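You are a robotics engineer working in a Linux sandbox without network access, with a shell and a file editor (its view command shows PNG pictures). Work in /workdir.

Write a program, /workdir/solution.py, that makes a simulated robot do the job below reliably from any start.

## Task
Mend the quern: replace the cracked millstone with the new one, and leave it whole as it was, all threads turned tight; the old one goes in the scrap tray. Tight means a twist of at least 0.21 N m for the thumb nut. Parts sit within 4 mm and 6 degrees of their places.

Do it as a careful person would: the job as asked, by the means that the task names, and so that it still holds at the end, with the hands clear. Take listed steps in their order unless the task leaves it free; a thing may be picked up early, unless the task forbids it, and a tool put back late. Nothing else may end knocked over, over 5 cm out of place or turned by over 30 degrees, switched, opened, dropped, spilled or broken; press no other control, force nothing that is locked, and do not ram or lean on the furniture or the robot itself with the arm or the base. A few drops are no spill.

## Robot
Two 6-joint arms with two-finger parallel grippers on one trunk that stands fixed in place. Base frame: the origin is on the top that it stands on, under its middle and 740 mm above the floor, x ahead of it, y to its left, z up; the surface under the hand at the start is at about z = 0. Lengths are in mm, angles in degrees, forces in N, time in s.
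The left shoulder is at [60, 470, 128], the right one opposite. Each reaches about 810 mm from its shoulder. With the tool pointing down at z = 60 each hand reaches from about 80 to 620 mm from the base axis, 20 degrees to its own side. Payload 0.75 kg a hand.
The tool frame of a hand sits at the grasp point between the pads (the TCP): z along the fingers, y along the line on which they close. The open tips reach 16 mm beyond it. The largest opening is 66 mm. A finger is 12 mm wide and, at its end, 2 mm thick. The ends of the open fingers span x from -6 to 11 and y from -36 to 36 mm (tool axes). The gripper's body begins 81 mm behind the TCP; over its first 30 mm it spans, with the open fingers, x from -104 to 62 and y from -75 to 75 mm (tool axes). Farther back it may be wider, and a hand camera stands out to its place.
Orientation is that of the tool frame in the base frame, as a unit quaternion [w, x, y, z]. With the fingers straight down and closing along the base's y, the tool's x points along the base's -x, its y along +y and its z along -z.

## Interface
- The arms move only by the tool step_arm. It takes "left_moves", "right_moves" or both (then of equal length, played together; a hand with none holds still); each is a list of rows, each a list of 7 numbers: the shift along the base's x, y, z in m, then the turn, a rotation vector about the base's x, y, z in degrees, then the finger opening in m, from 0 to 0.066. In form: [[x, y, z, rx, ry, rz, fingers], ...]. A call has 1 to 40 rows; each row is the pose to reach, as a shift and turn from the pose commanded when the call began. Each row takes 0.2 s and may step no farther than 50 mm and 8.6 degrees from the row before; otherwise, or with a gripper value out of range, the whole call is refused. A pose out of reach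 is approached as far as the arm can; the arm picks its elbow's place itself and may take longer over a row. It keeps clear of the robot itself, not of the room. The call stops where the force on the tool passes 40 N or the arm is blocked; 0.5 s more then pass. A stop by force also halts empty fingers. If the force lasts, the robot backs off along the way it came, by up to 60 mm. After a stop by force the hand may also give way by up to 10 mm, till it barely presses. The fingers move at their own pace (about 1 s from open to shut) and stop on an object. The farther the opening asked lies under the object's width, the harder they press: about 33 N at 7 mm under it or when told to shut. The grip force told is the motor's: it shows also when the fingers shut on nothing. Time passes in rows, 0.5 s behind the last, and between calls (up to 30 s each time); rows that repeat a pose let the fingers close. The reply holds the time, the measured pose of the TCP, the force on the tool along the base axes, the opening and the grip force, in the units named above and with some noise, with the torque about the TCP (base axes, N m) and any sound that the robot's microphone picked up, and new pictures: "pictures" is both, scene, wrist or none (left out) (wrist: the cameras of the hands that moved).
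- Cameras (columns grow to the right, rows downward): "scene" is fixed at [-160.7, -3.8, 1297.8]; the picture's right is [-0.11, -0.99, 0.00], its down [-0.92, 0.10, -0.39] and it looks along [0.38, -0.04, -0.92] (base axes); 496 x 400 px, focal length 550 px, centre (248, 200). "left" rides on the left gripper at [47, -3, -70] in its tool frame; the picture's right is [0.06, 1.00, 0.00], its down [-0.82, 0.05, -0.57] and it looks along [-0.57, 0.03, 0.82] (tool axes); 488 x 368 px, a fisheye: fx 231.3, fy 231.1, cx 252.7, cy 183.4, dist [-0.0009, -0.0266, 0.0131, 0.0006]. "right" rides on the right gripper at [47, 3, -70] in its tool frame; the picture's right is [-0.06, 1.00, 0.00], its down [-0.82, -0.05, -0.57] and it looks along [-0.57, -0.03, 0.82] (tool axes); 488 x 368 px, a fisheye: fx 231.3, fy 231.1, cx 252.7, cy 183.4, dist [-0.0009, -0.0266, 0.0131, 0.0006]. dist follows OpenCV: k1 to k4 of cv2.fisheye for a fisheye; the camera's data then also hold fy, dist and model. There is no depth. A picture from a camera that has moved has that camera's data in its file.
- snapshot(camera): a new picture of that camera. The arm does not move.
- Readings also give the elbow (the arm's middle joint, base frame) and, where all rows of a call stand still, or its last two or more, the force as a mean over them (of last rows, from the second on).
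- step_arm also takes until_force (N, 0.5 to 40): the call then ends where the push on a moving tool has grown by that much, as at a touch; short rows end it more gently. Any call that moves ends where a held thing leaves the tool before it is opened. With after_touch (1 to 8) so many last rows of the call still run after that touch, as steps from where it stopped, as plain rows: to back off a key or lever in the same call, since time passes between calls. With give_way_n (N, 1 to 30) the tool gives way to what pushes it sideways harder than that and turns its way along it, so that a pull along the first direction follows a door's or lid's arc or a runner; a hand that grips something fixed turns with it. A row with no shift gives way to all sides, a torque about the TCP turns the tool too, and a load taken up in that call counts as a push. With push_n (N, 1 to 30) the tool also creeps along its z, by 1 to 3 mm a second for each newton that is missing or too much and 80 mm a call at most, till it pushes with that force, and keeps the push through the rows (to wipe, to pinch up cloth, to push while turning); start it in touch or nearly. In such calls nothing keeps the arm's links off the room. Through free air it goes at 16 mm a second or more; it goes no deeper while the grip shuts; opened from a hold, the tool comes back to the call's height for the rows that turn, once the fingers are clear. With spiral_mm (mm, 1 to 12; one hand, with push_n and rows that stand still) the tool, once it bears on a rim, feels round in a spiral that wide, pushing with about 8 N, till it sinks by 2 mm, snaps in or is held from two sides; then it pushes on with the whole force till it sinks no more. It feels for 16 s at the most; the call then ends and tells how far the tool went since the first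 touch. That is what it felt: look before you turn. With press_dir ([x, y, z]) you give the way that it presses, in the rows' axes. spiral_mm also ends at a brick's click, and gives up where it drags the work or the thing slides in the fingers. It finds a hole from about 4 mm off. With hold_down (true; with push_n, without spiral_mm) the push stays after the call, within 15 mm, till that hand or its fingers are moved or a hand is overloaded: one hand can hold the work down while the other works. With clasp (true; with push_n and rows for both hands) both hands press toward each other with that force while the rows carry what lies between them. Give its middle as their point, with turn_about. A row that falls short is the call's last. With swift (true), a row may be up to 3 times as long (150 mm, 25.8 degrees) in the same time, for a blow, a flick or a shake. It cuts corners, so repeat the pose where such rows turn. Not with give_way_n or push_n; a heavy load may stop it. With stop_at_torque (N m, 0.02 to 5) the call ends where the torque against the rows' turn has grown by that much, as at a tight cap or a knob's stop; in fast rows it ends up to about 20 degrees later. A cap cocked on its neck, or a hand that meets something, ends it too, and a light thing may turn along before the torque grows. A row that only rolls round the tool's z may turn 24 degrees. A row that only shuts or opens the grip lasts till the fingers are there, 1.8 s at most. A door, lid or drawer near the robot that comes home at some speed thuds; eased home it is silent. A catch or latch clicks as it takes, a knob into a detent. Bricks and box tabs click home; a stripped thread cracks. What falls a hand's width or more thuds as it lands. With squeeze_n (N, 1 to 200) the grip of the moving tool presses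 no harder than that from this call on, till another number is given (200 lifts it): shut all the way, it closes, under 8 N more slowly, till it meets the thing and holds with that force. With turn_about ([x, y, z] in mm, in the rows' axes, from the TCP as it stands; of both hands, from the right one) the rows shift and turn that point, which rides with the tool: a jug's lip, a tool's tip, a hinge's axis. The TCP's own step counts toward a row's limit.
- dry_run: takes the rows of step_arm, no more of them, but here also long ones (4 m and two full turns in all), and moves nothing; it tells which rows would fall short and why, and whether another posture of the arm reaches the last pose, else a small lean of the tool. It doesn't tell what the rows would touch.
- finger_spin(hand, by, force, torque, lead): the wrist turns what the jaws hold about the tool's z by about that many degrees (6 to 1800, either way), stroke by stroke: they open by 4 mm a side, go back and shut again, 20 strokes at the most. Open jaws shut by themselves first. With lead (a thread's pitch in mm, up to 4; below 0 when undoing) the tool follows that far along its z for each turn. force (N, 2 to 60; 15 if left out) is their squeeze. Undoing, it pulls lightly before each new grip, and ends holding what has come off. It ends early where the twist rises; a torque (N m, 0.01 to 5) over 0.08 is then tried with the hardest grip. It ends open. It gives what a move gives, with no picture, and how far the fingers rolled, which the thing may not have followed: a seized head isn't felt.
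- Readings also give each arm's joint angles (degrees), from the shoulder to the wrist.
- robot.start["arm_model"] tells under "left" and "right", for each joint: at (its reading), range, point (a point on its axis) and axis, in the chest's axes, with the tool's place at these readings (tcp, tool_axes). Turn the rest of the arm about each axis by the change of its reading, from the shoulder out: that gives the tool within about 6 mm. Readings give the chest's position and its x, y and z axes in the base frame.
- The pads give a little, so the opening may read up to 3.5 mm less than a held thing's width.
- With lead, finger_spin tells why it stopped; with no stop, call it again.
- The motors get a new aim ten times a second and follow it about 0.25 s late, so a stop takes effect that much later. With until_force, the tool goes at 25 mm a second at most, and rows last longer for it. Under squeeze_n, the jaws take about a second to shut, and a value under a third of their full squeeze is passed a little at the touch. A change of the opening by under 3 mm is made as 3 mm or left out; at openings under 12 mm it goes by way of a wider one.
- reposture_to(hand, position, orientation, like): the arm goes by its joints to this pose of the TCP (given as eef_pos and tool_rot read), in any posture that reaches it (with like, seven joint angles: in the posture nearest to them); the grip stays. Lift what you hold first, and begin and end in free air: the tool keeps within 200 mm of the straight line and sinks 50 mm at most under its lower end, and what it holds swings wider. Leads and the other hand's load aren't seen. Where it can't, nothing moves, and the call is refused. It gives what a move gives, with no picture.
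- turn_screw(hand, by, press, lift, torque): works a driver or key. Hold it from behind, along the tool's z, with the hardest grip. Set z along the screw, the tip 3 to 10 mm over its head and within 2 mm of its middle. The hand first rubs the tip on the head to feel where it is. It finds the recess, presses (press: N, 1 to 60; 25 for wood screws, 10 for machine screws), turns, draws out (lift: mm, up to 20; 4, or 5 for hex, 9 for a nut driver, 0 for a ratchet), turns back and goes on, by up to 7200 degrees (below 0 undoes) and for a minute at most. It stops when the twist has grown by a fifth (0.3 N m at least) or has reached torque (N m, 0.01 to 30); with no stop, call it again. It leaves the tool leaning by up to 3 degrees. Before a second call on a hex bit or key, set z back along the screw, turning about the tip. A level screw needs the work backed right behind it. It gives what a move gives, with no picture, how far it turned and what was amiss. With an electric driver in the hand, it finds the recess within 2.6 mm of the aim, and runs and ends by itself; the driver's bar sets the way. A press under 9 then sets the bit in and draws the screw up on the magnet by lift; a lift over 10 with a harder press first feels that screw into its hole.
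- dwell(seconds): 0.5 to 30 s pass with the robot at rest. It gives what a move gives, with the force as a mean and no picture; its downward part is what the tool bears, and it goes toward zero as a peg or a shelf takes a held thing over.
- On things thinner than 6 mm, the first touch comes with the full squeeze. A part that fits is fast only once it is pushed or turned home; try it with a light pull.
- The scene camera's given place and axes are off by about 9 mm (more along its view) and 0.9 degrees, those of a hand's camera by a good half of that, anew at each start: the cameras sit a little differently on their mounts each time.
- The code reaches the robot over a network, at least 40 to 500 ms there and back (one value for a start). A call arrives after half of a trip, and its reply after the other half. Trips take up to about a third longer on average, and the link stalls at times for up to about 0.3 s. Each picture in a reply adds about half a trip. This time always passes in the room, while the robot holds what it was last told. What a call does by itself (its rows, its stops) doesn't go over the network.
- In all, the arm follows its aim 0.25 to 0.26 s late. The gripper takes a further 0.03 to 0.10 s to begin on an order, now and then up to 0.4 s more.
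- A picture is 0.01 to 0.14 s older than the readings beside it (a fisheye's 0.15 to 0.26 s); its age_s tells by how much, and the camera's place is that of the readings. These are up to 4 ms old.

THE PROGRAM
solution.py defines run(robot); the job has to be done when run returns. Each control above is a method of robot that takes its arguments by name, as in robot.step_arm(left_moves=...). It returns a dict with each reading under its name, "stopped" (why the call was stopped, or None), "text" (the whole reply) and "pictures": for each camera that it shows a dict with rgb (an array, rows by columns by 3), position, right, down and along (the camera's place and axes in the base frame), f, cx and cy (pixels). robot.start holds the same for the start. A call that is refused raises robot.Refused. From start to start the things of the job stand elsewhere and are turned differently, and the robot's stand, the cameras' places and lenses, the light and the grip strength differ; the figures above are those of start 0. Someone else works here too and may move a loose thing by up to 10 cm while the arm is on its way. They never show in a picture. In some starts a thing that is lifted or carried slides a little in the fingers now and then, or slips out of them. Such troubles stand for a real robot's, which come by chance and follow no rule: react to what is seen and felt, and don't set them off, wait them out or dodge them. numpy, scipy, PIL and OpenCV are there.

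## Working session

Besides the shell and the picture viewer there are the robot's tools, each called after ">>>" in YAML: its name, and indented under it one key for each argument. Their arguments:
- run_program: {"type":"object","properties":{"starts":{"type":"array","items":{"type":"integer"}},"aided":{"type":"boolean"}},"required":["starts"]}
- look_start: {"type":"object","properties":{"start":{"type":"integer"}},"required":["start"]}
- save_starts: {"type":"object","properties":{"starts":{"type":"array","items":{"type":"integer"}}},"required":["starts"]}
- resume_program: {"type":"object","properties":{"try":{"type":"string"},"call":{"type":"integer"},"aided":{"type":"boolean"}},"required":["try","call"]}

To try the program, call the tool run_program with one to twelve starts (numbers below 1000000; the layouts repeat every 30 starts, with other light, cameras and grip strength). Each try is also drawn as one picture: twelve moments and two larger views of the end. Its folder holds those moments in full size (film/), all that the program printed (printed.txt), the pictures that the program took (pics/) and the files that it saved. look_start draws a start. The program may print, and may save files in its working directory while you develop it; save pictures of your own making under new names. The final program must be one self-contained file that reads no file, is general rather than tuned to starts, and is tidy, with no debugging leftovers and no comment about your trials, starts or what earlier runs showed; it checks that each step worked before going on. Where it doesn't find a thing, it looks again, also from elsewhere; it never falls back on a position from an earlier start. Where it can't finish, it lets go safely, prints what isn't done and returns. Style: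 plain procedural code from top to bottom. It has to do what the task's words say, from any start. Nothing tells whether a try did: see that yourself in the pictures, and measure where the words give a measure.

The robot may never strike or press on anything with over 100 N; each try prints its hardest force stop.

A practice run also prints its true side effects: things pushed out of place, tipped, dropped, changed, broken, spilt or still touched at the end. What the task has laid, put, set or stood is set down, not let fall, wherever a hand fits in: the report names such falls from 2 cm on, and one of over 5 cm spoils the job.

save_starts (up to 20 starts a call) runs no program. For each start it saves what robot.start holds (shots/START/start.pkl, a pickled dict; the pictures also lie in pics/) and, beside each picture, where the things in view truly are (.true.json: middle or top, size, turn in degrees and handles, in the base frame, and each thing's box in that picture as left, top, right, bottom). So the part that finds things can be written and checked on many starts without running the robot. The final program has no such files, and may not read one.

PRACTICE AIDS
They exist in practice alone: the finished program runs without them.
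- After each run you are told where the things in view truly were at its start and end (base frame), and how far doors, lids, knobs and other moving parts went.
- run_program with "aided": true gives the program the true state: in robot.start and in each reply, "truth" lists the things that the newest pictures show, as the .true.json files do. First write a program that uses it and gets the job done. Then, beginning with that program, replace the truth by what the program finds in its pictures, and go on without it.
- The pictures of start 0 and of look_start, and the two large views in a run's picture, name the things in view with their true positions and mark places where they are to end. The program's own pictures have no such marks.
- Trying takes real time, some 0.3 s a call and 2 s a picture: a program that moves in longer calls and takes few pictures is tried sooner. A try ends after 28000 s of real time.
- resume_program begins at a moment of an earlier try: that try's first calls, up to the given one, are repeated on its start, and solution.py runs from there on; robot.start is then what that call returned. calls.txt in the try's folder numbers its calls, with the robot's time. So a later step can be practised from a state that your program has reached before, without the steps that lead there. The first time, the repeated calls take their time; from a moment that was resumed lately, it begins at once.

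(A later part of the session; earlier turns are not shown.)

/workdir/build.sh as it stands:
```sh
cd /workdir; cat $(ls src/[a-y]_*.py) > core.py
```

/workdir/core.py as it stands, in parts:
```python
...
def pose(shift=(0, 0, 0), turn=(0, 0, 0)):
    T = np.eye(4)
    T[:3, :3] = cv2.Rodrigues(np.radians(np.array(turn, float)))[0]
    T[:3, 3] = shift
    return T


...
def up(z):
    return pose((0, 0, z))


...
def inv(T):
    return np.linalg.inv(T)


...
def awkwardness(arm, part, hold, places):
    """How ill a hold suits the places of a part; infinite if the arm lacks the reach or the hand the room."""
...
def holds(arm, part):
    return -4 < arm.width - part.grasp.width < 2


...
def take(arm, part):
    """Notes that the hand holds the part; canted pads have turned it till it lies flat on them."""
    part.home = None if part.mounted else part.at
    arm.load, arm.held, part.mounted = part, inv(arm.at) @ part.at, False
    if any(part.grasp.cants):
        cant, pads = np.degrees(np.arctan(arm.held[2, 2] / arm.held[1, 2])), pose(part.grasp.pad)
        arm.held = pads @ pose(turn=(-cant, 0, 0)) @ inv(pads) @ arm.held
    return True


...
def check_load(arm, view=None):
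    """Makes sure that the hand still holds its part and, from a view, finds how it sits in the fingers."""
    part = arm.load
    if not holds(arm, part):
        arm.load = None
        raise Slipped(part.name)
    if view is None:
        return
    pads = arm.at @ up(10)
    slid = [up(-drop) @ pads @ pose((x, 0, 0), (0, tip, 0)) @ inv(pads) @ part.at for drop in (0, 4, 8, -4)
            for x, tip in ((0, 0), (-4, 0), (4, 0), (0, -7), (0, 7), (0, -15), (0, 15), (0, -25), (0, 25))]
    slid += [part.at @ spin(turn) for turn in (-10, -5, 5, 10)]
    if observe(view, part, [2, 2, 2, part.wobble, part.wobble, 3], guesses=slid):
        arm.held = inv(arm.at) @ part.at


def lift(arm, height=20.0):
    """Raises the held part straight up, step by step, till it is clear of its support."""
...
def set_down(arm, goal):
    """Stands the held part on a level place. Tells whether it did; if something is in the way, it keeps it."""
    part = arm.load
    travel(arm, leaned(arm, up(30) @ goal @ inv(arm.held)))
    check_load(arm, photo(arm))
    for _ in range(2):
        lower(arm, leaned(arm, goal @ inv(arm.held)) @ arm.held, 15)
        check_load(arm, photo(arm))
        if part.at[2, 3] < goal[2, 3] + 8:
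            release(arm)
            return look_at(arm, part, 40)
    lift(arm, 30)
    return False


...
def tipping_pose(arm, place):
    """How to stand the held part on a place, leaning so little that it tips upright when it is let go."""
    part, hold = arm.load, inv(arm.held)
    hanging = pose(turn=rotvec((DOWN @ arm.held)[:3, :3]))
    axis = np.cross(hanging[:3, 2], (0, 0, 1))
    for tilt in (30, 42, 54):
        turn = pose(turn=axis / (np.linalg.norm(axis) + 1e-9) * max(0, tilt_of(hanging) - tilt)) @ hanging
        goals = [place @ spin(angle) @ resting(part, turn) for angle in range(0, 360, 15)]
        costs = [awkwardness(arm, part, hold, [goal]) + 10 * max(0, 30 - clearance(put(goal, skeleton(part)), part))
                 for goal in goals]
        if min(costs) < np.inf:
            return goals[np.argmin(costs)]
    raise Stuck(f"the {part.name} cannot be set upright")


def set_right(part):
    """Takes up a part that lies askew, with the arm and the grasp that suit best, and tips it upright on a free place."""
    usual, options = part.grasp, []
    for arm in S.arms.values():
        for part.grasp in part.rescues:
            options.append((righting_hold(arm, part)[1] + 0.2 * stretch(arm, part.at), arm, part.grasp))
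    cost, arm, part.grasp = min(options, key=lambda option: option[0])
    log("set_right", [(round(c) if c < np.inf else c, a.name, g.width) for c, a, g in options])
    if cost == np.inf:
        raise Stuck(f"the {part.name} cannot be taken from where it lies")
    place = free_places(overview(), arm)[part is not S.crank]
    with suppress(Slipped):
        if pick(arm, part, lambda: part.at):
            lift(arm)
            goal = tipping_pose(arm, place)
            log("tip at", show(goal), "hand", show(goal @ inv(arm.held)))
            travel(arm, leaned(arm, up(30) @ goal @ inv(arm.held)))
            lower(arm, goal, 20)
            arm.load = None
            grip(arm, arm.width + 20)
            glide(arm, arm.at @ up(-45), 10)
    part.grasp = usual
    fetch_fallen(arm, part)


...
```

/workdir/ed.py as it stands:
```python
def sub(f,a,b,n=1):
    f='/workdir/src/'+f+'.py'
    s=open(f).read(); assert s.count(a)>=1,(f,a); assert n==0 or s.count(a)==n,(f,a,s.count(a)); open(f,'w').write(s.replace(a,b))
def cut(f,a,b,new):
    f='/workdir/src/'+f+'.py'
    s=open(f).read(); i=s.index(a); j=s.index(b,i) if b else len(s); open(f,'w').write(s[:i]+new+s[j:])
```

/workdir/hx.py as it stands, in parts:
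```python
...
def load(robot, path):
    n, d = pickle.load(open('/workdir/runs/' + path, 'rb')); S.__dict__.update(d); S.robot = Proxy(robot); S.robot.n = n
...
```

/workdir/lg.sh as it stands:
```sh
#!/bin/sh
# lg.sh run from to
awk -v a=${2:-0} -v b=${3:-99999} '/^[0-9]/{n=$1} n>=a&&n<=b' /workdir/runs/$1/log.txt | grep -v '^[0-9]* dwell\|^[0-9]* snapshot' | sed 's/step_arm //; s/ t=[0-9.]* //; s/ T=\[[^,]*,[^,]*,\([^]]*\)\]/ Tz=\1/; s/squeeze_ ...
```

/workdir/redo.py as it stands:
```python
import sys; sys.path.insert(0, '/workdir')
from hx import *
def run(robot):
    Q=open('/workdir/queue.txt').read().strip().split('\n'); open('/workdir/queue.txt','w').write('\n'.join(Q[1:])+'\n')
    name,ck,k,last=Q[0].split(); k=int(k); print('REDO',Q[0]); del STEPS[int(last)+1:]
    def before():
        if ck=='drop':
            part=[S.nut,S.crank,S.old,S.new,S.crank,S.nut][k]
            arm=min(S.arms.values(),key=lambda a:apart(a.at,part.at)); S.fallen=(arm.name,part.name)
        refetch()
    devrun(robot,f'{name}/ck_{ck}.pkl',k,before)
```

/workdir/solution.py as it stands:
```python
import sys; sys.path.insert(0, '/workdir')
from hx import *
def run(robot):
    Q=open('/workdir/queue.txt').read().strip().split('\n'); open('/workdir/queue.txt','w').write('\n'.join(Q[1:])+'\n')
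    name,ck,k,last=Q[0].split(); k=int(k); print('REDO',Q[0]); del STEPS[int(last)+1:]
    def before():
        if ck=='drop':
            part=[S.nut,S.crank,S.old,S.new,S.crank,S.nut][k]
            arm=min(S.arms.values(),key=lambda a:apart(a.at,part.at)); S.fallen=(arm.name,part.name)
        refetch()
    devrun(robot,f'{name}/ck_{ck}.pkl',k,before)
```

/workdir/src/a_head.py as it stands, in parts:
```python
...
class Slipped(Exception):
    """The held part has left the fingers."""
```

```bash
cd /workdir && export OMP_NUM_THREADS=1 && python3 - <<'E'
from ed import *
sub('g_hands','''    return -4 < arm.width - part.grasp.width < 2
''','''    return -4 < arm.width - part.grasp.width < 2 + 0.4 * max(part.grasp.cants)
''')
sub('g_hands','''    """Notes that the hand holds the part; canted pads have turned it till it lies flat on them."""
    part.home = None if part.mounted else part.at
    arm.load, arm.held, part.mounted = part, inv(arm.at) @ part.at, False
    if any(part.grasp.cants):
        cant, pads = np.degrees(np.arctan(arm.held[2, 2] / arm.held[1, 2])), pose(part.grasp.pad)
        arm.held = pads @ pose(turn=(-cant, 0, 0)) @ inv(pads) @ arm.held
    return True
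''','''    """Notes that the hand holds the part."""
    part.home = None if part.mounted else part.at
    arm.load, arm.held, part.mounted = part, inv(arm.at) @ part.at, False
    return True


def square_up(arm):
    """Notes that canted pads have turned the held part till it lies flat on them."""
    cant, pads = np.degrees(np.arctan(arm.held[2, 2] / arm.held[1, 2])), pose(arm.load.grasp.pad)
    arm.held = pads @ pose(turn=(-cant, 0, 0)) @ inv(pads) @ arm.held
    arm.load.at = arm.at @ arm.held
''')
sub('g_hands','''        raise Slipped(part.name)
    if view is None:
''','''        raise Slipped(part.name)
    if any(part.grasp.cants) and arm.width < part.grasp.width + 3:
        square_up(arm)
    if view is None:
''')
sub('h_job','''    for tilt in (30, 42, 54):
''','''    for tilt in (30, 34, 38, 42, 48, 54):
''')
sub('h_job','''awkwardness(arm, part, hold, [goal]) + 10 * max(0, 30''','''awkwardness(arm, part, hold, [up(8) @ goal]) + 10 * max(0, 30''')
sub('h_job','''            lift(arm)
            goal = tipping_pose''','''            lift(arm, 30)
            goal = tipping_pose''')
E
sh build.sh; cp redo.py solution.py; echo "072_start70 drop 2 2" > queue.txt; ls runs/072_start70 | head -20; grep -n CHECK runs/072_start70/printed.txt
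```

```text
calls.txt
ck_drop.pkl
film
film.png
log.pkl
log.txt
pics
printed.txt
solution.py
views.pkl
2:CHECKPOINT drop 253
```

>>> resume_program:
  try: "072_start70"
  call: 253
  aided: true

```text
start 70: the program ran to its end; ended at 618 s after 122 calls; force stops 0; side effects: none; picture: runs/077_start70/film.png
truly, at the start (base frame, mm): quern base middle [293.0, 71.0, 75.0], turned -107.0 degrees; millstone middle [275.0, 271.0, 40.0], turned 146.0 degrees; quern crank middle [295.0, 78.0, 140.0], turned -107.0 degrees; thumb nut middle [295.0, 80.0, 130.0], turned -107.0 degrees; cracked millstone middle [295.0, 80.0, 94.0], turned -107.0 degrees; scrap top [263.0, -139.0, 15.0], turned -79.0 degrees; scrap tray middle [263.0, -139.0, 22.0], turned -79.0 degrees; quern board middle [294.0, 64.0, 6.0], turned -79.0 degrees; quern leaflet middle [636.0, 36.0, 133.0], turned -84.0 degrees
truly, at the end (base frame, mm): quern base middle [293.0, 71.0, 75.0], turned -107.0 degrees; millstone middle [275.0, 272.0, 40.0], turned 146.0 degrees; quern crank middle [178.0, 206.0, 36.0], turned -90.0 degrees; thumb nut middle [364.0, 244.0, 18.0], turned -161.0 degrees; cracked millstone middle [257.0, -133.0, 44.0], turned -8.0 degrees; scrap top [259.0, -130.0, 15.0], turned -81.0 degrees; scrap tray middle [259.0, -130.0, 22.0], turned -81.0 degrees; quern board middle [294.0, 64.0, 6.0], turned -79.0 degrees
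REDO 072_start70 drop 2 2
CHECKPOINT fall321 321
CHECKPOINT 3 371
mended
calls 375 real 341 cpu 38
```

```bash
cd /workdir; sh lg.sh 077_start70 253 375 200 | grep -v '^[0-9]* [lr] rows' | head -70
```

```text
 quern seen 0.88 [287.2 77.2 10.8] yaw -107.0 tilt 0.0
 cracked millstone seen 0.24 [286.7 77.4 73.4] yaw -108.4 tilt 0.1 change [-0.5 0.2 8.6 -0. -0. -1.8]
 cracked millstone seen 0.25 [287. 77.6 68.5] yaw -66.1 tilt 0.0 change [-0.2 0.4 3.7 -0. 0. 40.5]
 quern seen 0.77 [287.3 78.2 11.1] yaw -106.9 tilt 0.0
 cracked millstone survey [('0.32', '[289.4 66.7 90.9] yaw 74.1 tilt 4.6'), ('0.37', '[272.4 97.6 79.3] yaw -179.6 tilt 61.0')]
 cracked millstone spotted [('0.45', '[258.1 -77.9 11. ] yaw 62.3 tilt 0.0'), ('0.85', '[251.3 -86.8 60.6] yaw -177.6 tilt 141.8')]
 cracked millstone survey [('0.33', '[249.9 -74.3 13.1] yaw 50.5 tilt 3.8'), ('0.94', '[253.3 -84.2 62.3] yaw -175.3 tilt 141.2')]
 fetched cracked millstone [253.3 -84.2 62.3] yaw -175.3 tilt 141.2 False
 truth quern base [293.0, 71.0, 75.0] yaw -107.0 tilt 0
 truth millstone [275.0, 272.0, 40.0] yaw 146.0 tilt 0
 truth cracked millstone [256.0, -66.0, 39.0] yaw 74.0 tilt 143
 truth quern crank [178.0, 206.0, 36.0] yaw -90.0 tilt 0
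 truth thumb nut [364.0, 244.0, 18.0] yaw -161.0 tilt 0
 truth scrap tray [262.0, -146.0, 22.0] yaw -80.0 tilt 0
 set_right [(np.float64(inf), 'left', 26), (460, 'left', 23), (np.float64(inf), 'right', 26), (429, 'right', 23)]
 cracked millstone seen 0.68 [253.7 -83.7 62.4] yaw -175.3 tilt 141.9 change [ 0.4 0.5 0. -0.5 -0.4 0. ]
 cracked millstone seen 0.63 [253.8 -84.6 60.9] yaw -176.5 tilt 142.2 change [ 0.1 -0.9 -1.5 -0.4 0.5 -1.2]
 cracked millstone seen 0.62 [253.9 -84.1 60.4] yaw -177.3 tilt 142.4 change [ 0.1 0.5 -0.5 -0.3 0.4 -0.8]
 cracked millstone seen 0.61 [253.8 -84.8 60.2] yaw -177.5 tilt 142.2 change [-0.1 -0.6 -0.2 0.1 0.3 -0.2]
 cracked millstone seen 0.79 [247.9 -77.6 76.8] yaw 179.7 tilt 114.5 change [-0.7 -4.2 -6.1 -2.6 6.7 -3. ]
 tip at [ 436. -140. 33.5] yaw -128.0 tilt 30.0 hand [ 463.1 -162.3 65.3] yaw -135.0 tilt 118.1
 CHECKPOINT fall321 321
 truth quern base [293.0, 71.0, 75.0] yaw -107.0 tilt 0
 truth millstone [275.0, 272.0, 40.0] yaw 146.0 tilt 0
 truth cracked millstone [447.0, -142.0, 40.0] yaw -35.0 tilt 0
 truth quern crank [178.0, 206.0, 36.0] yaw -90.0 tilt 0
 truth thumb nut [364.0, 244.0, 18.0] yaw -161.0 tilt 0
 truth scrap tray [259.0, -130.0, 22.0] yaw -81.0 tilt 0
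 cracked millstone survey [('0.76', '[ 440.5 -143.6 10.1] yaw 85.5 tilt 0.8'), ('0.50', '[ 431.9 -150.8 49.5] yaw 108.0 tilt 144.3')]
 fetched cracked millstone [ 440.5 -143.6 10.1] yaw 85.5 tilt 0.8 False
 truth quern base [293.0, 71.0, 75.0] yaw -107.0 tilt 0
 truth millstone [275.0, 272.0, 40.0] yaw 146.0 tilt 0
 truth cracked millstone [447.0, -142.0, 40.0] yaw -35.0 tilt 0
 truth quern crank [178.0, 206.0, 36.0] yaw -90.0 tilt 0
 truth thumb nut [364.0, 244.0, 18.0] yaw -161.0 tilt 0
 truth scrap tray [259.0, -130.0, 22.0] yaw -81.0 tilt 0
 cracked millstone seen 0.73 [ 440.5 -143.5 10.2] yaw 85.6 tilt 0.8 change [ 0. 0.1 0.1 -0. 0. 0.1]
 stone tilt 0.88 [ 440.5 -143.4 10.2] yaw 85.6 tilt 0.8
 cracked millstone seen 0.70 [ 441. -143.2 9.9] yaw 85.4 tilt 1.1 change [ 0.5 0.3 -0.3 -0. 0.3 -0.2]
 stone tilt 0.83 [ 441.1 -143.1 9.8] yaw 85.4 tilt 0.9
 cracked millstone seen 0.66 [ 441.4 -143.1 9.7] yaw 85.1 tilt 0.5 change [ 0.3 0. -0.1 -0.2 -0.4 -0.3]
 cracked millstone seen 0.70 [ 440.3 -143.8 33.5] yaw 85.4 tilt 0.5 change [-0.1 0.4 -0.3 0.2 -0.3 0.5]
 cracked millstone seen 0.71 [ 253.8 -142.5 44.8] yaw 102.6 tilt 0.1 change [-0.5 -0.2 -4.2 -0.7 0.3 0.5]
 tray check 0.56 [ 255. -141.2 10.1] yaw 9.3 tilt 0.0 [ 0.5 1.2 -0.9 -0. 0. -1.9]
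 scrap tray spotted [('0.72', '[ 250.6 -133.4 11. ] yaw 8.5 tilt 0.0')]
 cracked millstone seen 0.70 [ 251.3 -127.7 43.9] yaw 114.4 tilt 0.5 change [-0. 0. -3. 0.1 0.1 0.4]
 cracked millstone seen 0.72 [ 251.9 -133. 15.6] yaw 113.2 tilt 0.4 change [-0.1 -0.5 -0.1 -0.6 0.3 -0.2]
 cracked millstone seen 0.67 [ 251.7 -133.5 16. ] yaw 112.4 tilt 0.3 change [-0.2 -0.5 0.4 0.3 0.6 -0.7]
 stone tilt 0.84 [ 251.6 -133.6 16. ] yaw 112.4 tilt 0.4
 scrap tray seen 0.92 [ 253.2 -129.9 10.2] yaw 9.1 tilt 0.0 change [ 2.6 3.5 -0.8 -0. 0. 0.6]
 truth quern base [293.0, 71.0, 75.0] yaw -107.0 tilt 0
 truth millstone [275.0, 272.0, 40.0] yaw 146.0 tilt 0
 truth cracked millstone [257.0, -133.0, 44.0] yaw -8.0 tilt 0
 truth quern crank [178.0, 206.0, 36.0] yaw -90.0 tilt 0
 truth thumb nut [364.0, 244.0, 18.0] yaw -161.0 tilt 0
 truth scrap tray [259.0, -130.0, 22.0] yaw -81.0 tilt 0
 CHECKPOINT 3 371
 mended
 calls 375 real 341 cpu 38
```

View /workdir/runs/077_start70/film.png

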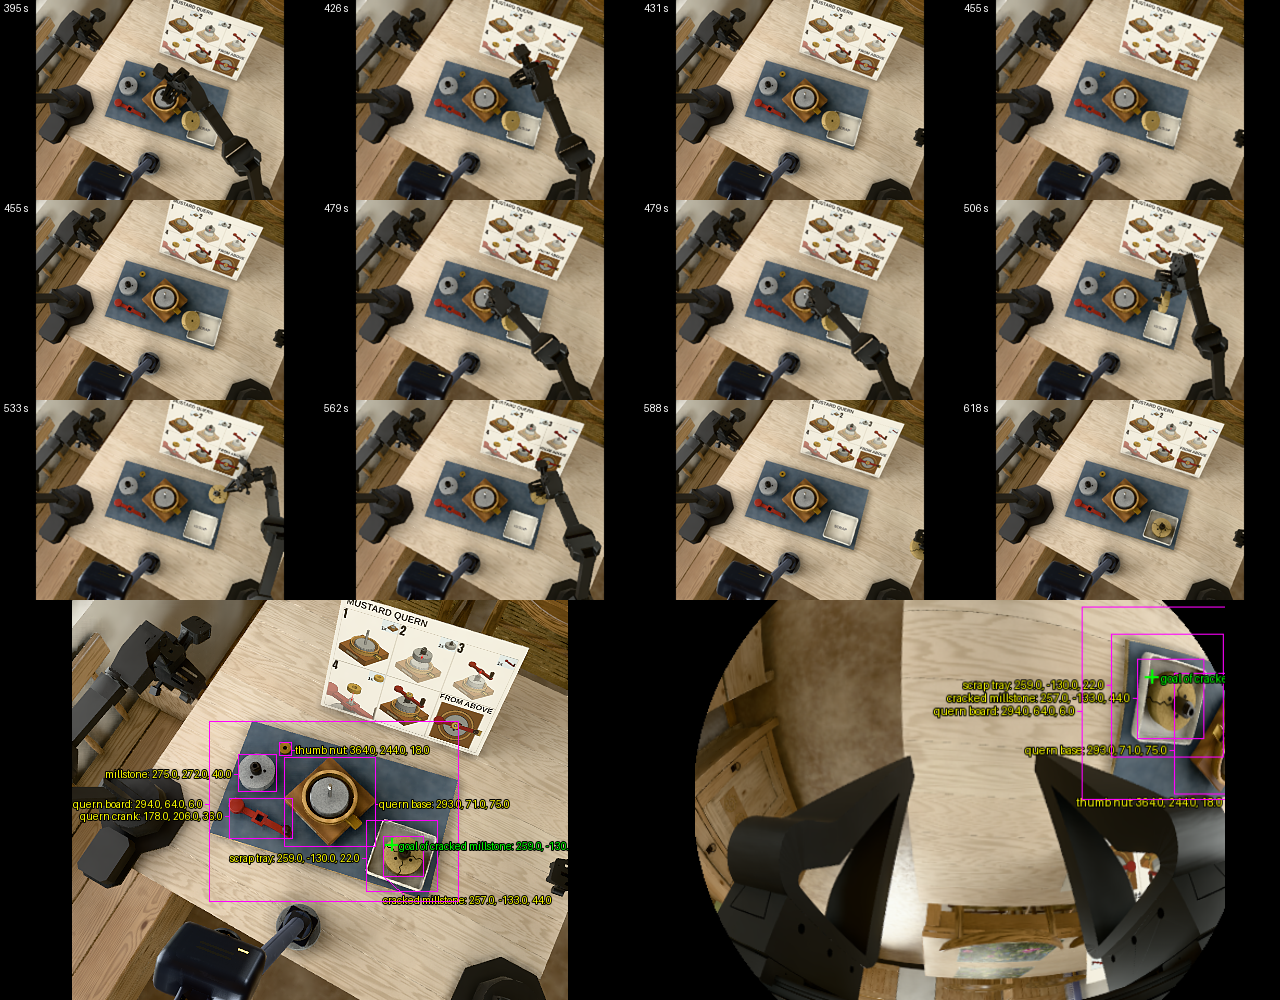

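```bash
cd /workdir && cat > queue.txt <<'E'
051_start70 drop 2 2
049_start70 drop 1 1
053_start70 drop 2 2
E
ls runs | sed -n '44,54p'; grep -h CHECK runs/051*/printed.txt runs/052*/printed.txt runs/053*/printed.txt runs/049*/printed.txt runs/045*/printed.txt runs/050*/printed.txt runs/048*/printed.txt
```

```text
027_start14
028_start14
028_start15
028_start18
028_start4
029_start14
030_start34
030_start35
031_start35
031_start36
031_start37
CHECKPOINT drop 251
CHECKPOINT drop 251
CHECKPOINT drop 252
CHECKPOINT drop 213
CHECKPOINT drop 408
CHECKPOINT drop 215
CHECKPOINT drop 211
```

```bash
cd /workdir && ls -d runs/04[5-9]* runs/05[0-3]*
```

```text
runs/045_start70
runs/046_start70
runs/047_start70
runs/048_start70
runs/049_start70
runs/050_start70
runs/051_start70
runs/052_start70
runs/053_start70
```

>>> resume_program:
  try: "051_start70"
  call: 251
  aided: true

```text
start 70: the program crashed; ended at 586 s after 51 calls; force stops 0; side effects: mm stone old was dropped, not set down; picture: runs/078_start70/film.png
truly, at the start (base frame, mm): quern base middle [293.0, 71.0, 75.0], turned -107.0 degrees; millstone middle [275.0, 271.0, 40.0], turned 146.0 degrees; quern crank middle [295.0, 78.0, 140.0], turned -107.0 degrees; thumb nut middle [295.0, 80.0, 130.0], turned -107.0 degrees; cracked millstone middle [295.0, 80.0, 94.0], turned -107.0 degrees; scrap top [263.0, -139.0, 15.0], turned -79.0 degrees; scrap tray middle [263.0, -139.0, 22.0], turned -79.0 degrees; quern board middle [294.0, 64.0, 6.0], turned -79.0 degrees; quern leaflet middle [636.0, 36.0, 133.0], turned -84.0 degrees
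truly, at the end (base frame, mm): quern base middle [292.0, 70.0, 75.0], turned -107.0 degrees; millstone middle [275.0, 272.0, 40.0], turned 146.0 degrees; quern crank middle [178.0, 206.0, 36.0], turned -90.0 degrees; thumb nut middle [364.0, 244.0, 18.0], turned -161.0 degrees; cracked millstone middle [281.0, 29.0, 111.0], turned -106.0 degrees; scrap top [263.0, -139.0, 15.0], turned -79.0 degrees; scrap tray middle [263.0, -139.0, 22.0], turned -79.0 degrees; quern board middle [294.0, 64.0, 6.0], turned -79.0 degrees
REDO 051_start70 drop 2 2
CHECKPOINT fall300 300
calls 302 real 266 cpu 106
Traceback (most recent call last):
  File "solution.py", line 11, in run
    devrun(robot,f'{name}/ck_{ck}.pkl',k,before)
    ~~~~~~^^^^^^^^^^^^^^^^^^^^^^^^^^^^^^^^^^^^^^
  File "/workdir/hx.py", line 88, in devrun
    action(); tr(*ALL); save(str(k + 1))
    ~~~~~~^^
  File "/workdir/core.py", line 1683, in scrap_old_stone
    shift(arm, S.old, lambda: swung(arm, S.old, S.tray.at @ up(4)), scrap)
    ~~~~~^^^^^^^^^^^^^^^^^^^^^^^^^^^^^^^^^^^^^^^^^^^^^^^^^^^^^^^^^^^^^^^^^
  File "/workdir/core.py", line 1612, in shift
    set_right(part)
    ~~~~~~~~~^^^^^^
  File "/workdir/core.py", line 1586, in set_right
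    fetch_fallen(arm, part)
    ~~~~~~~~~~~~^^^^^^^^^^^
  File "/workdir/hx.py", line 110, in fetch_fallen
    S.fallen = (arm.name, part.name); save('fall%d' % S.robot.n); tr(*ALL); _fetch(arm, part); log('fetched', part.name, show(part.at), part.mounted); tr(*ALL)
                                                                            ~~~~~~^^^^^^^^^^^
  File "/workdir/core.py", line 1546, in fetch_fallen
    search_for(arm, part)
    ~~~~~~~~~~^^^^^^^^^^^
  File "/workdir/core.py", line 1181, in search_for
    elif not survey(arm, part):
             ~~~~~~^^^^^^^^^^^
  File "/workdir/core.py", line 1160, in survey
    travel(arm, leaned(arm, aim(arm, put(S.base.at, (0, 0, 210)) if near else (*part.at[:2, 3], 160))))
    ~~~~~~^^^^^^^^^^^^^^^^^^^^^^^^^^^^^^^^^^^^^^^^^^^^^^^^^^^^^^^^^^^^^^^^^^^^^^^^^^^^^^^^^^^^^^^^^^^^^
  File "/workdir/core.py", line 388, in travel
    if T[2, 3] < height - 3 and glide(arm, leaned(arm, up(height - T[2, 3]) @ T), pace)["stopped"]:
                                ~~~~~^^^^^^^^^^^^^^^^^^^^^^^^^^^^^^^^^^^^^^^^^^^^^^^^^^
  File "/workdir/core.py", line 290, in glide
    raise Stuck(f"the {arm.name} arm does not reach {np.round(T[:3, 3])}")
core.Stuck: the right arm does not reach [302. 461. 168.]
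```

>>> resume_program:
  try: "049_start70"
  call: 213
  aided: true

```text
start 70: the program ran to its end; ended at 890 s after 214 calls; force stops 0; side effects: none; picture: runs/079_start70/film.png
truly, at the start (base frame, mm): quern base middle [293.0, 71.0, 75.0], turned -107.0 degrees; millstone middle [275.0, 271.0, 40.0], turned 146.0 degrees; quern crank middle [295.0, 78.0, 140.0], turned -107.0 degrees; thumb nut middle [295.0, 80.0, 130.0], turned -107.0 degrees; cracked millstone middle [295.0, 80.0, 94.0], turned -107.0 degrees; scrap top [263.0, -139.0, 15.0], turned -79.0 degrees; scrap tray middle [263.0, -139.0, 22.0], turned -79.0 degrees; quern board middle [294.0, 64.0, 6.0], turned -79.0 degrees; quern leaflet middle [636.0, 36.0, 133.0], turned -84.0 degrees
truly, at the end (base frame, mm): quern base middle [293.0, 72.0, 75.0], turned -107.0 degrees; millstone middle [287.0, 248.0, 40.0], turned 143.0 degrees; quern crank middle [179.0, 211.0, 36.0], turned 90.0 degrees; thumb nut middle [364.0, 244.0, 18.0], turned -161.0 degrees; cracked millstone middle [295.0, 81.0, 94.0], turned -107.0 degrees; scrap top [263.0, -139.0, 15.0], turned -79.0 degrees; scrap tray middle [263.0, -139.0, 22.0], turned -79.0 degrees; quern board middle [294.0, 64.0, 6.0], turned -79.0 degrees
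REDO 049_start70 drop 1 1
CHECKPOINT fall257 257
CHECKPOINT fall301 301
CHECKPOINT fall367 367
CHECKPOINT 2 423
mended
calls 427 real 847 cpu 256
```

>>> resume_program:
  try: "053_start70"
  call: 252
  aided: true

```text
start 70: the program crashed; ended at 454 s after 15 calls; force stops 0; side effects: mm stone old was dropped, not set down; picture: runs/080_start70/film.png
truly, at the start (base frame, mm): quern base middle [293.0, 71.0, 75.0], turned -107.0 degrees; millstone middle [275.0, 271.0, 40.0], turned 146.0 degrees; quern crank middle [295.0, 78.0, 140.0], turned -107.0 degrees; thumb nut middle [295.0, 80.0, 130.0], turned -107.0 degrees; cracked millstone middle [295.0, 80.0, 94.0], turned -107.0 degrees; scrap top [263.0, -139.0, 15.0], turned -79.0 degrees; scrap tray middle [263.0, -139.0, 22.0], turned -79.0 degrees; quern board middle [294.0, 64.0, 6.0], turned -79.0 degrees; quern leaflet middle [636.0, 36.0, 133.0], turned -84.0 degrees
truly, at the end (base frame, mm): quern base middle [292.0, 70.0, 75.0], turned -107.0 degrees; millstone middle [275.0, 272.0, 40.0], turned 146.0 degrees; quern crank middle [178.0, 206.0, 36.0], turned -90.0 degrees; thumb nut middle [364.0, 244.0, 18.0], turned -161.0 degrees; cracked millstone middle [274.0, -39.0, 63.0], turned -114.0 degrees; scrap top [266.0, -166.0, 15.0], turned -86.0 degrees; quern board middle [294.0, 64.0, 6.0], turned -79.0 degrees; scrap tray middle [266.0, -166.0, 22.0], turned -86.0 degrees; quern leaflet middle [636.0, 36.0, 133.0], turned -84.0 degrees
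REDO 053_start70 drop 2 2
calls 267 real 71 cpu 28
Traceback (most recent call last):
  File "solution.py", line 11, in run
    devrun(robot,f'{name}/ck_{ck}.pkl',k,before)
    ~~~~~~^^^^^^^^^^^^^^^^^^^^^^^^^^^^^^^^^^^^^^
  File "/workdir/hx.py", line 88, in devrun
    action(); tr(*ALL); save(str(k + 1))
    ~~~~~~^^
  File "/workdir/core.py", line 1683, in scrap_old_stone
    shift(arm, S.old, lambda: swung(arm, S.old, S.tray.at @ up(4)), scrap)
    ~~~~~^^^^^^^^^^^^^^^^^^^^^^^^^^^^^^^^^^^^^^^^^^^^^^^^^^^^^^^^^^^^^^^^^
  File "/workdir/core.py", line 1612, in shift
    set_right(part)
    ~~~~~~~~~^^^^^^
  File "/workdir/core.py", line 1573, in set_right
    raise Stuck(f"the {part.name} cannot be taken from where it lies")
core.Stuck: the cracked millstone cannot be taken from where it lies
```

```bash
cd /workdir; for r in 078 079 080; do echo == $r; sh lg.sh ${r}_start70 0 9999 220 | grep -v '^[0-9]* [lr] rows' | grep -v 'truth \(quern base\|thumb\|scrap\|millstone\)' | head -60; done
```

```text
== 078
 quern seen 0.57 [288.3 77.8 11. ] yaw -106.8 tilt 0.1
 cracked millstone survey [('0.32', '[311.5 76.8 62.4] yaw 57.5 tilt 4.6'), ('0.53', '[276.6 55.8 111.9] yaw 165.7 tilt 137.9')]
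 cracked millstone spotted [('0.37', '[ 70.8 399.4 11. ] yaw 30.1 tilt 0.0'), ('0.50', '[217.3 54.9 48.2] yaw 105.0 tilt 70.3')]
 cracked millstone spotted [('0.20', '[269. 269.9 11. ] yaw 28.0 tilt 0.0'), ('0.38', '[467.3 27.4 49.5] yaw 105.4 tilt 56.6')]
 cracked millstone spotted [('0.33', '[305.7 -35. 11. ] yaw 1.0 tilt 0.0'), ('0.42', '[308.4 -13.5 51.4] yaw -12.8 tilt 60.1')]
 cracked millstone spotted [('0.20', '[200.6 6.6 11. ] yaw 1.5 tilt 0.0'), ('0.51', '[508.9 -70.3 52.1] yaw 94.7 tilt 57.2')]
 cracked millstone spotted [('0.00', '[282.5 -6.8 11. ] yaw 13.5 tilt 0.0'), ('0.68', '[284.3 26.4 48.8] yaw -10.0 tilt 63.1')]
 quern seen 0.81 [287.9 77.1 10.7] yaw -107.2 tilt 0.0
 cracked millstone survey [('0.42', '[263.9 18.3 37.6] yaw 64.8 tilt 3.9'), ('0.51', '[282.2 74.1 113.3] yaw 103.2 tilt 145.3')]
 fetched cracked millstone [284.3 26.4 48.8] yaw -10.0 tilt 63.1 False
 truth cracked millstone [281.0, 29.0, 111.0] yaw -106.0 tilt 61
 truth quern crank [178.0, 206.0, 36.0] yaw -90.0 tilt 0
 set_right [(np.float64(inf), 'left', 26), (419, 'left', 23), (203, 'right', 26), (428, 'right', 23)]
 cracked millstone seen 0.30 [284.1 26.8 46.6] yaw -8.1 tilt 61.9 change [-0.2 0.5 -2.2 -1. 1.5 1.9]
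 quern seen 0.62 [287.6 77.7 11.1] yaw -106.9 tilt 0.1
 cracked millstone survey [('0.36', '[311.8 74. 67. ] yaw 38.0 tilt 4.6'), ('0.54', '[275.4 53.8 114.7] yaw 166.8 tilt 137.2')]
 cracked millstone spotted [('0.36', '[ 73.2 398.5 11. ] yaw 45.2 tilt 0.0'), ('0.45', '[219.2 57.5 49.9] yaw 104.0 tilt 59.1')]
 cracked millstone spotted [('0.20', '[269. 269.9 11. ] yaw 27.3 tilt 0.0'), ('0.62', '[301.7 461.1 48.6] yaw -179.6 tilt 62.0')]
 cracked millstone survey [('0.27', '[277.4 622.3 8. ] yaw 88.8 tilt 1.0'), ('0.59', '[261.6 555.1 45.6] yaw 179.9 tilt 61.9')]
 CHECKPOINT fall300 300
 truth cracked millstone [281.0, 29.0, 111.0] yaw -106.0 tilt 61
 truth quern crank [178.0, 206.0, 36.0] yaw -90.0 tilt 0
 calls 302 real 266 cpu 106
== 079
 quern seen 0.89 [288.2 78.4 10.7] yaw -107.1 tilt 0.0
 crank survey [('0.16', '[249.8 127.9 36.6] yaw -0.4 tilt 1.3'), ('0.14', '[318.2 134.3 32. ] yaw -0.5 tilt 102.9')]
 crank spotted [('0.49', '[155.7 183.2 11. ] yaw 11.2 tilt 0.0'), ('0.65', '[157.1 188.4 32.1] yaw -162.3 tilt 100.7')]
 crank survey [('0.42', '[161.3 181.4 11.8] yaw -164.0 tilt 1.4'), ('0.77', '[159.3 187.8 30.4] yaw -163.5 tilt 111.2')]
 fetched crank [159.3 187.8 30.4] yaw -163.5 tilt 111.2 False
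 truth cracked millstone [295.0, 81.0, 94.0] yaw -107.0 tilt 0
 truth quern crank [171.0, 168.0, 20.0] yaw -164.0 tilt 110
 set_right [(np.float64(inf), 'left', 30), (191, 'left', 9), (np.float64(inf), 'right', 30), (np.float64(inf), 'right', 9)]
 crank seen 0.62 [159. 187.2 29.3] yaw -163.6 tilt 112.1 change [-0.3 -0.6 -1.2 0.8 0.3 -0. ]
 crank seen 0.57 [158.9 187.2 28.2] yaw -163.4 tilt 111.4 change [-0.1 0. -1.1 -0.8 0.1 0.2]
 crank seen 0.58 [157.3 186.6 25.8] yaw -163.0 tilt 112.1 change [-1.6 -0.5 -2.3 0.4 1.3 0.4]
 crank seen 0.78 [158.5 183.1 66.4] yaw -162.8 tilt 96.8 change [ 1.6 0.3 4.6 1.9 -5.7 -3.6]
 tip at [168. 256. 30.7] yaw 167.5 tilt 34.0 hand [167.5 268. 42.2] yaw -29.5 tilt 123.5
 CHECKPOINT fall257 257
 truth cracked millstone [295.0, 81.0, 94.0] yaw -107.0 tilt 0
 truth quern crank [156.0, 221.0, 20.0] yaw 154.0 tilt 110
 crank survey [('0.51', '[158.5 231.6 10.9] yaw 153.4 tilt 5.3'), ('0.71', '[160.6 238.5 30.7] yaw 153.7 tilt 112.9')]
 fetched crank [160.6 238.5 30.7] yaw 153.7 tilt 112.9 False
 truth cracked millstone [295.0, 81.0, 94.0] yaw -107.0 tilt 0
 truth quern crank [156.0, 221.0, 20.0] yaw 154.0 tilt 110
 set_right [(np.float64(inf), 'left', 30), (195, 'left', 9), (np.float64(inf), 'right', 30), (np.float64(inf), 'right', 9)]
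 crank seen 0.64 [160.1 238. 29.7] yaw 154.1 tilt 113.1 change [-0.6 -0.5 -1.1 -0. -0.7 0.4]
 crank seen 0.59 [159.7 237.8 27.9] yaw 154.4 tilt 112.2 change [-0.3 -0.2 -1.8 -0.7 0.6 0.3]
 crank seen 0.56 [160.6 237. 29.1] yaw 154.2 tilt 112.5 change [ 0.8 -0.8 1.2 0.1 -0.4 -0.1]
 crank seen 0.58 [161.4 234.8 62.8] yaw 154.3 tilt 98.2 change [ 0.7 -0.2 5. -2.6 -6.9 -3.8]
 tip at [396. 212. 33.] yaw -174.6 tilt 34.0 hand [392.2 219.6 43.4] yaw -14.5 tilt 123.2
 CHECKPOINT fall301 301
 truth cracked millstone [295.0, 81.0, 94.0] yaw -107.0 tilt 0
 truth quern crank [402.0, 207.0, 42.0] yaw -177.0 tilt 16
 crank survey [('0.51', '[395. 207.9 8.8] yaw -177.9 tilt 5.2'), ('0.57', '[390.2 209.4 28.6] yaw -178.2 tilt 17.3')]
 crank spotted [('0.66', '[391.8 206.6 11. ] yaw -179.4 tilt 0.0'), ('0.77', '[381.6 200.4 39.5] yaw -177.3 tilt 14.8')]
 crank survey [('0.50', '[392.6 208.2 9.6] yaw -177.7 tilt 1.3'), ('0.57', '[390.9 208.5 23.2] yaw -178.3 tilt 15.4')]
 fetched crank [381.6 200.4 39.5] yaw -177.3 tilt 14.8 False
 truth cracked millstone [295.0, 81.0, 94.0] yaw -107.0 tilt 0
 truth quern crank [402.0, 207.0, 42.0] yaw -177.0 tilt 16
 crank seen 0.43 [388.3 206.9 37. ] yaw -177.1 tilt 14.5 change [ 6.7 6.5 -2.5 -1.7 -0.2 0.6]
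 crank survey [('0.48', '[393.9 207.7 13. ] yaw -178.0 tilt 3.9'), ('0.58', '[390.5 208.2 24.1] yaw -178.4 tilt 15.7')]
 crank spotted [('0.65', '[391.8 206.6 11. ] yaw -179.3 tilt 0.0'), ('0.76', '[383.6 200.8 38.5] yaw -176.3 tilt 18.6')]
 crank survey [('0.50', '[394.3 208. 11.5] yaw -178.1 tilt 3.3'), ('0.60', '[390.6 208.3 23.7] yaw -178.5 tilt 16.0')]
 crank seen 0.37 [380.9 204.9 37.4] yaw -180.0 tilt 0.7 change [ -2.7 4.2 -1.1 -4.1 -18.2 -2.8]
 crank survey [('0.49', '[394.2 208.3 12.3] yaw -177.9 tilt 2.8'), ('0.60', '[390.8 208.7 23.7] yaw -178.3 tilt 15.6')]
 crank spotted [('0.66', '[391.7 206.6 11. ] yaw -179.3 tilt 0.0'), ('0.76', '[383.6 200.9 38.5] yaw -176.5 tilt 18.6')]
 crank survey [('0.47', '[394.2 208.3 12.4] yaw -178.1 tilt 2.8'), ('0.58', '[391. 208.7 23.3] yaw -178.5 tilt 16.1')]
 crank seen 0.46 [388.6 206.3 34.8] yaw -177.8 tilt 19.4 change [ 5.1 5.5 -3.8 -0.1 0.8 -1.3]
 crank seen 0.32 [377.7 204.9 35. ] yaw 179.9 tilt 0.5 change [-11. -1.4 0.2 -4.1 -19.3 -1.5]
 crank seen 0.54 [390.4 207.4 29.5] yaw -177.6 tilt 19.9 change [ 1.8 1.1 -5.3 1.2 0.3 -0.1]
 crank seen 0.45 [391.1 207.4 23.5] yaw -177.3 tilt 18.8 change [ 0.7 -0. -6. 0.2 -1.2 0.2]
 crank seen 0.62 [392.2 208.3 24.7] yaw -177.3 tilt 20.4 change [ 1.7 0.9 -4.7 1.8 -0. -0.4]
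 set_right [(130, 'left', 30), (np.float64(inf), 'left', 9), (np.float64(inf), 'right', 30), (np.float64(inf), 'right', 9)]
 crank seen 0.80 [391.9 207.4 19.6] yaw -177.0 tilt 16.0 change [-0.3 -0.9 -5.1 -0.8 -4.4 0.6]
 CHECKPOINT fall367 367
 truth cracked millstone [295.0, 81.0, 94.0] yaw -107.0 tilt 0
 truth quern crank [402.0, 207.0, 42.0] yaw -177.0 tilt 16
 crank survey [('0.51', '[394.7 208. 8.8] yaw -177.7 tilt 4.5'), ('0.56', '[389.1 209.3 30. ] yaw -178.0 tilt 17.3')]
 crank spotted [('0.67', '[392. 206.7 11. ] yaw -179.4 tilt 0.0'), ('0.77', '[383.8 200.8 38.6] yaw -176.4 tilt 18.5')]
 crank survey [('0.45', '[394.5 207.9 10.9] yaw -178.0 tilt 2.9'), ('0.57', '[390.9 208.4 23.7] yaw -178.3 tilt 16.1')]
 fetched crank [383.8 200.8 38.6] yaw -176.4 tilt 18.5 False
 truth cracked millstone [295.0, 81.0, 94.0] yaw -107.0 tilt 0
 truth quern crank [402.0, 207.0, 42.0] yaw -177.0 tilt 16
 crank seen 0.46 [389.5 206.8 33.1] yaw -177.1 tilt 19.5 change [ 5.7 6. -5.5 -0.8 1.1 -0.5]
== 080
 quern seen 0.78 [288.8 78.8 12.3] yaw -106.8 tilt 0.0
 cracked millstone survey [('0.35', '[291.1 64.4 90. ] yaw 91.2 tilt 1.8'), ('0.47', '[280.5 87.4 112.3] yaw 163.1 tilt 58.3')]
 cracked millstone spotted [('0.58', '[274.3 -29.2 11. ] yaw 54.5 tilt 0.0'), ('0.77', '[266.6 -40.7 59.5] yaw 177.4 tilt 135.3')]
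 cracked millstone survey [('0.41', '[277.2 -23.4 15.6] yaw 57.5 tilt 3.6'), ('0.88', '[267.4 -37.9 59.9] yaw 169.4 tilt 132.1')]
 fetched cracked millstone [267.4 -37.9 59.9] yaw 169.4 tilt 132.1 False
 truth cracked millstone [274.0, -39.0, 63.0] yaw -114.0 tilt 47
 truth quern crank [178.0, 206.0, 36.0] yaw -90.0 tilt 0
 set_right [(np.float64(inf), 'left', 26), (np.float64(inf), 'left', 23), (np.float64(inf), 'right', 26), (np.float64(inf), 'right', 23)]
 calls 267 real 71 cpu 28
```

```bash
cd /workdir && export OMP_NUM_THREADS=1 && python3 vw.py 078_start70; python3 vw.py 080_start70; python3 vw.py 078_start70 256 259 284 288 -s 1.5 && cp v/a.png v/b.png && python3 vw.py 080_start70 256 260 263 267 -s 1.5 -o
```

```text
[(256, 'r'), (260, 's'), (263, 'l'), (266, 'l'), (269, 'l'), (272, 'l'), (277, 'l'), (280, 's'), (284, 'r'), (289, 'r'), (293, 's'), (296, 'l'), (300, 'l')]
[(258, 'r'), (263, 's'), (267, 'r')]
```

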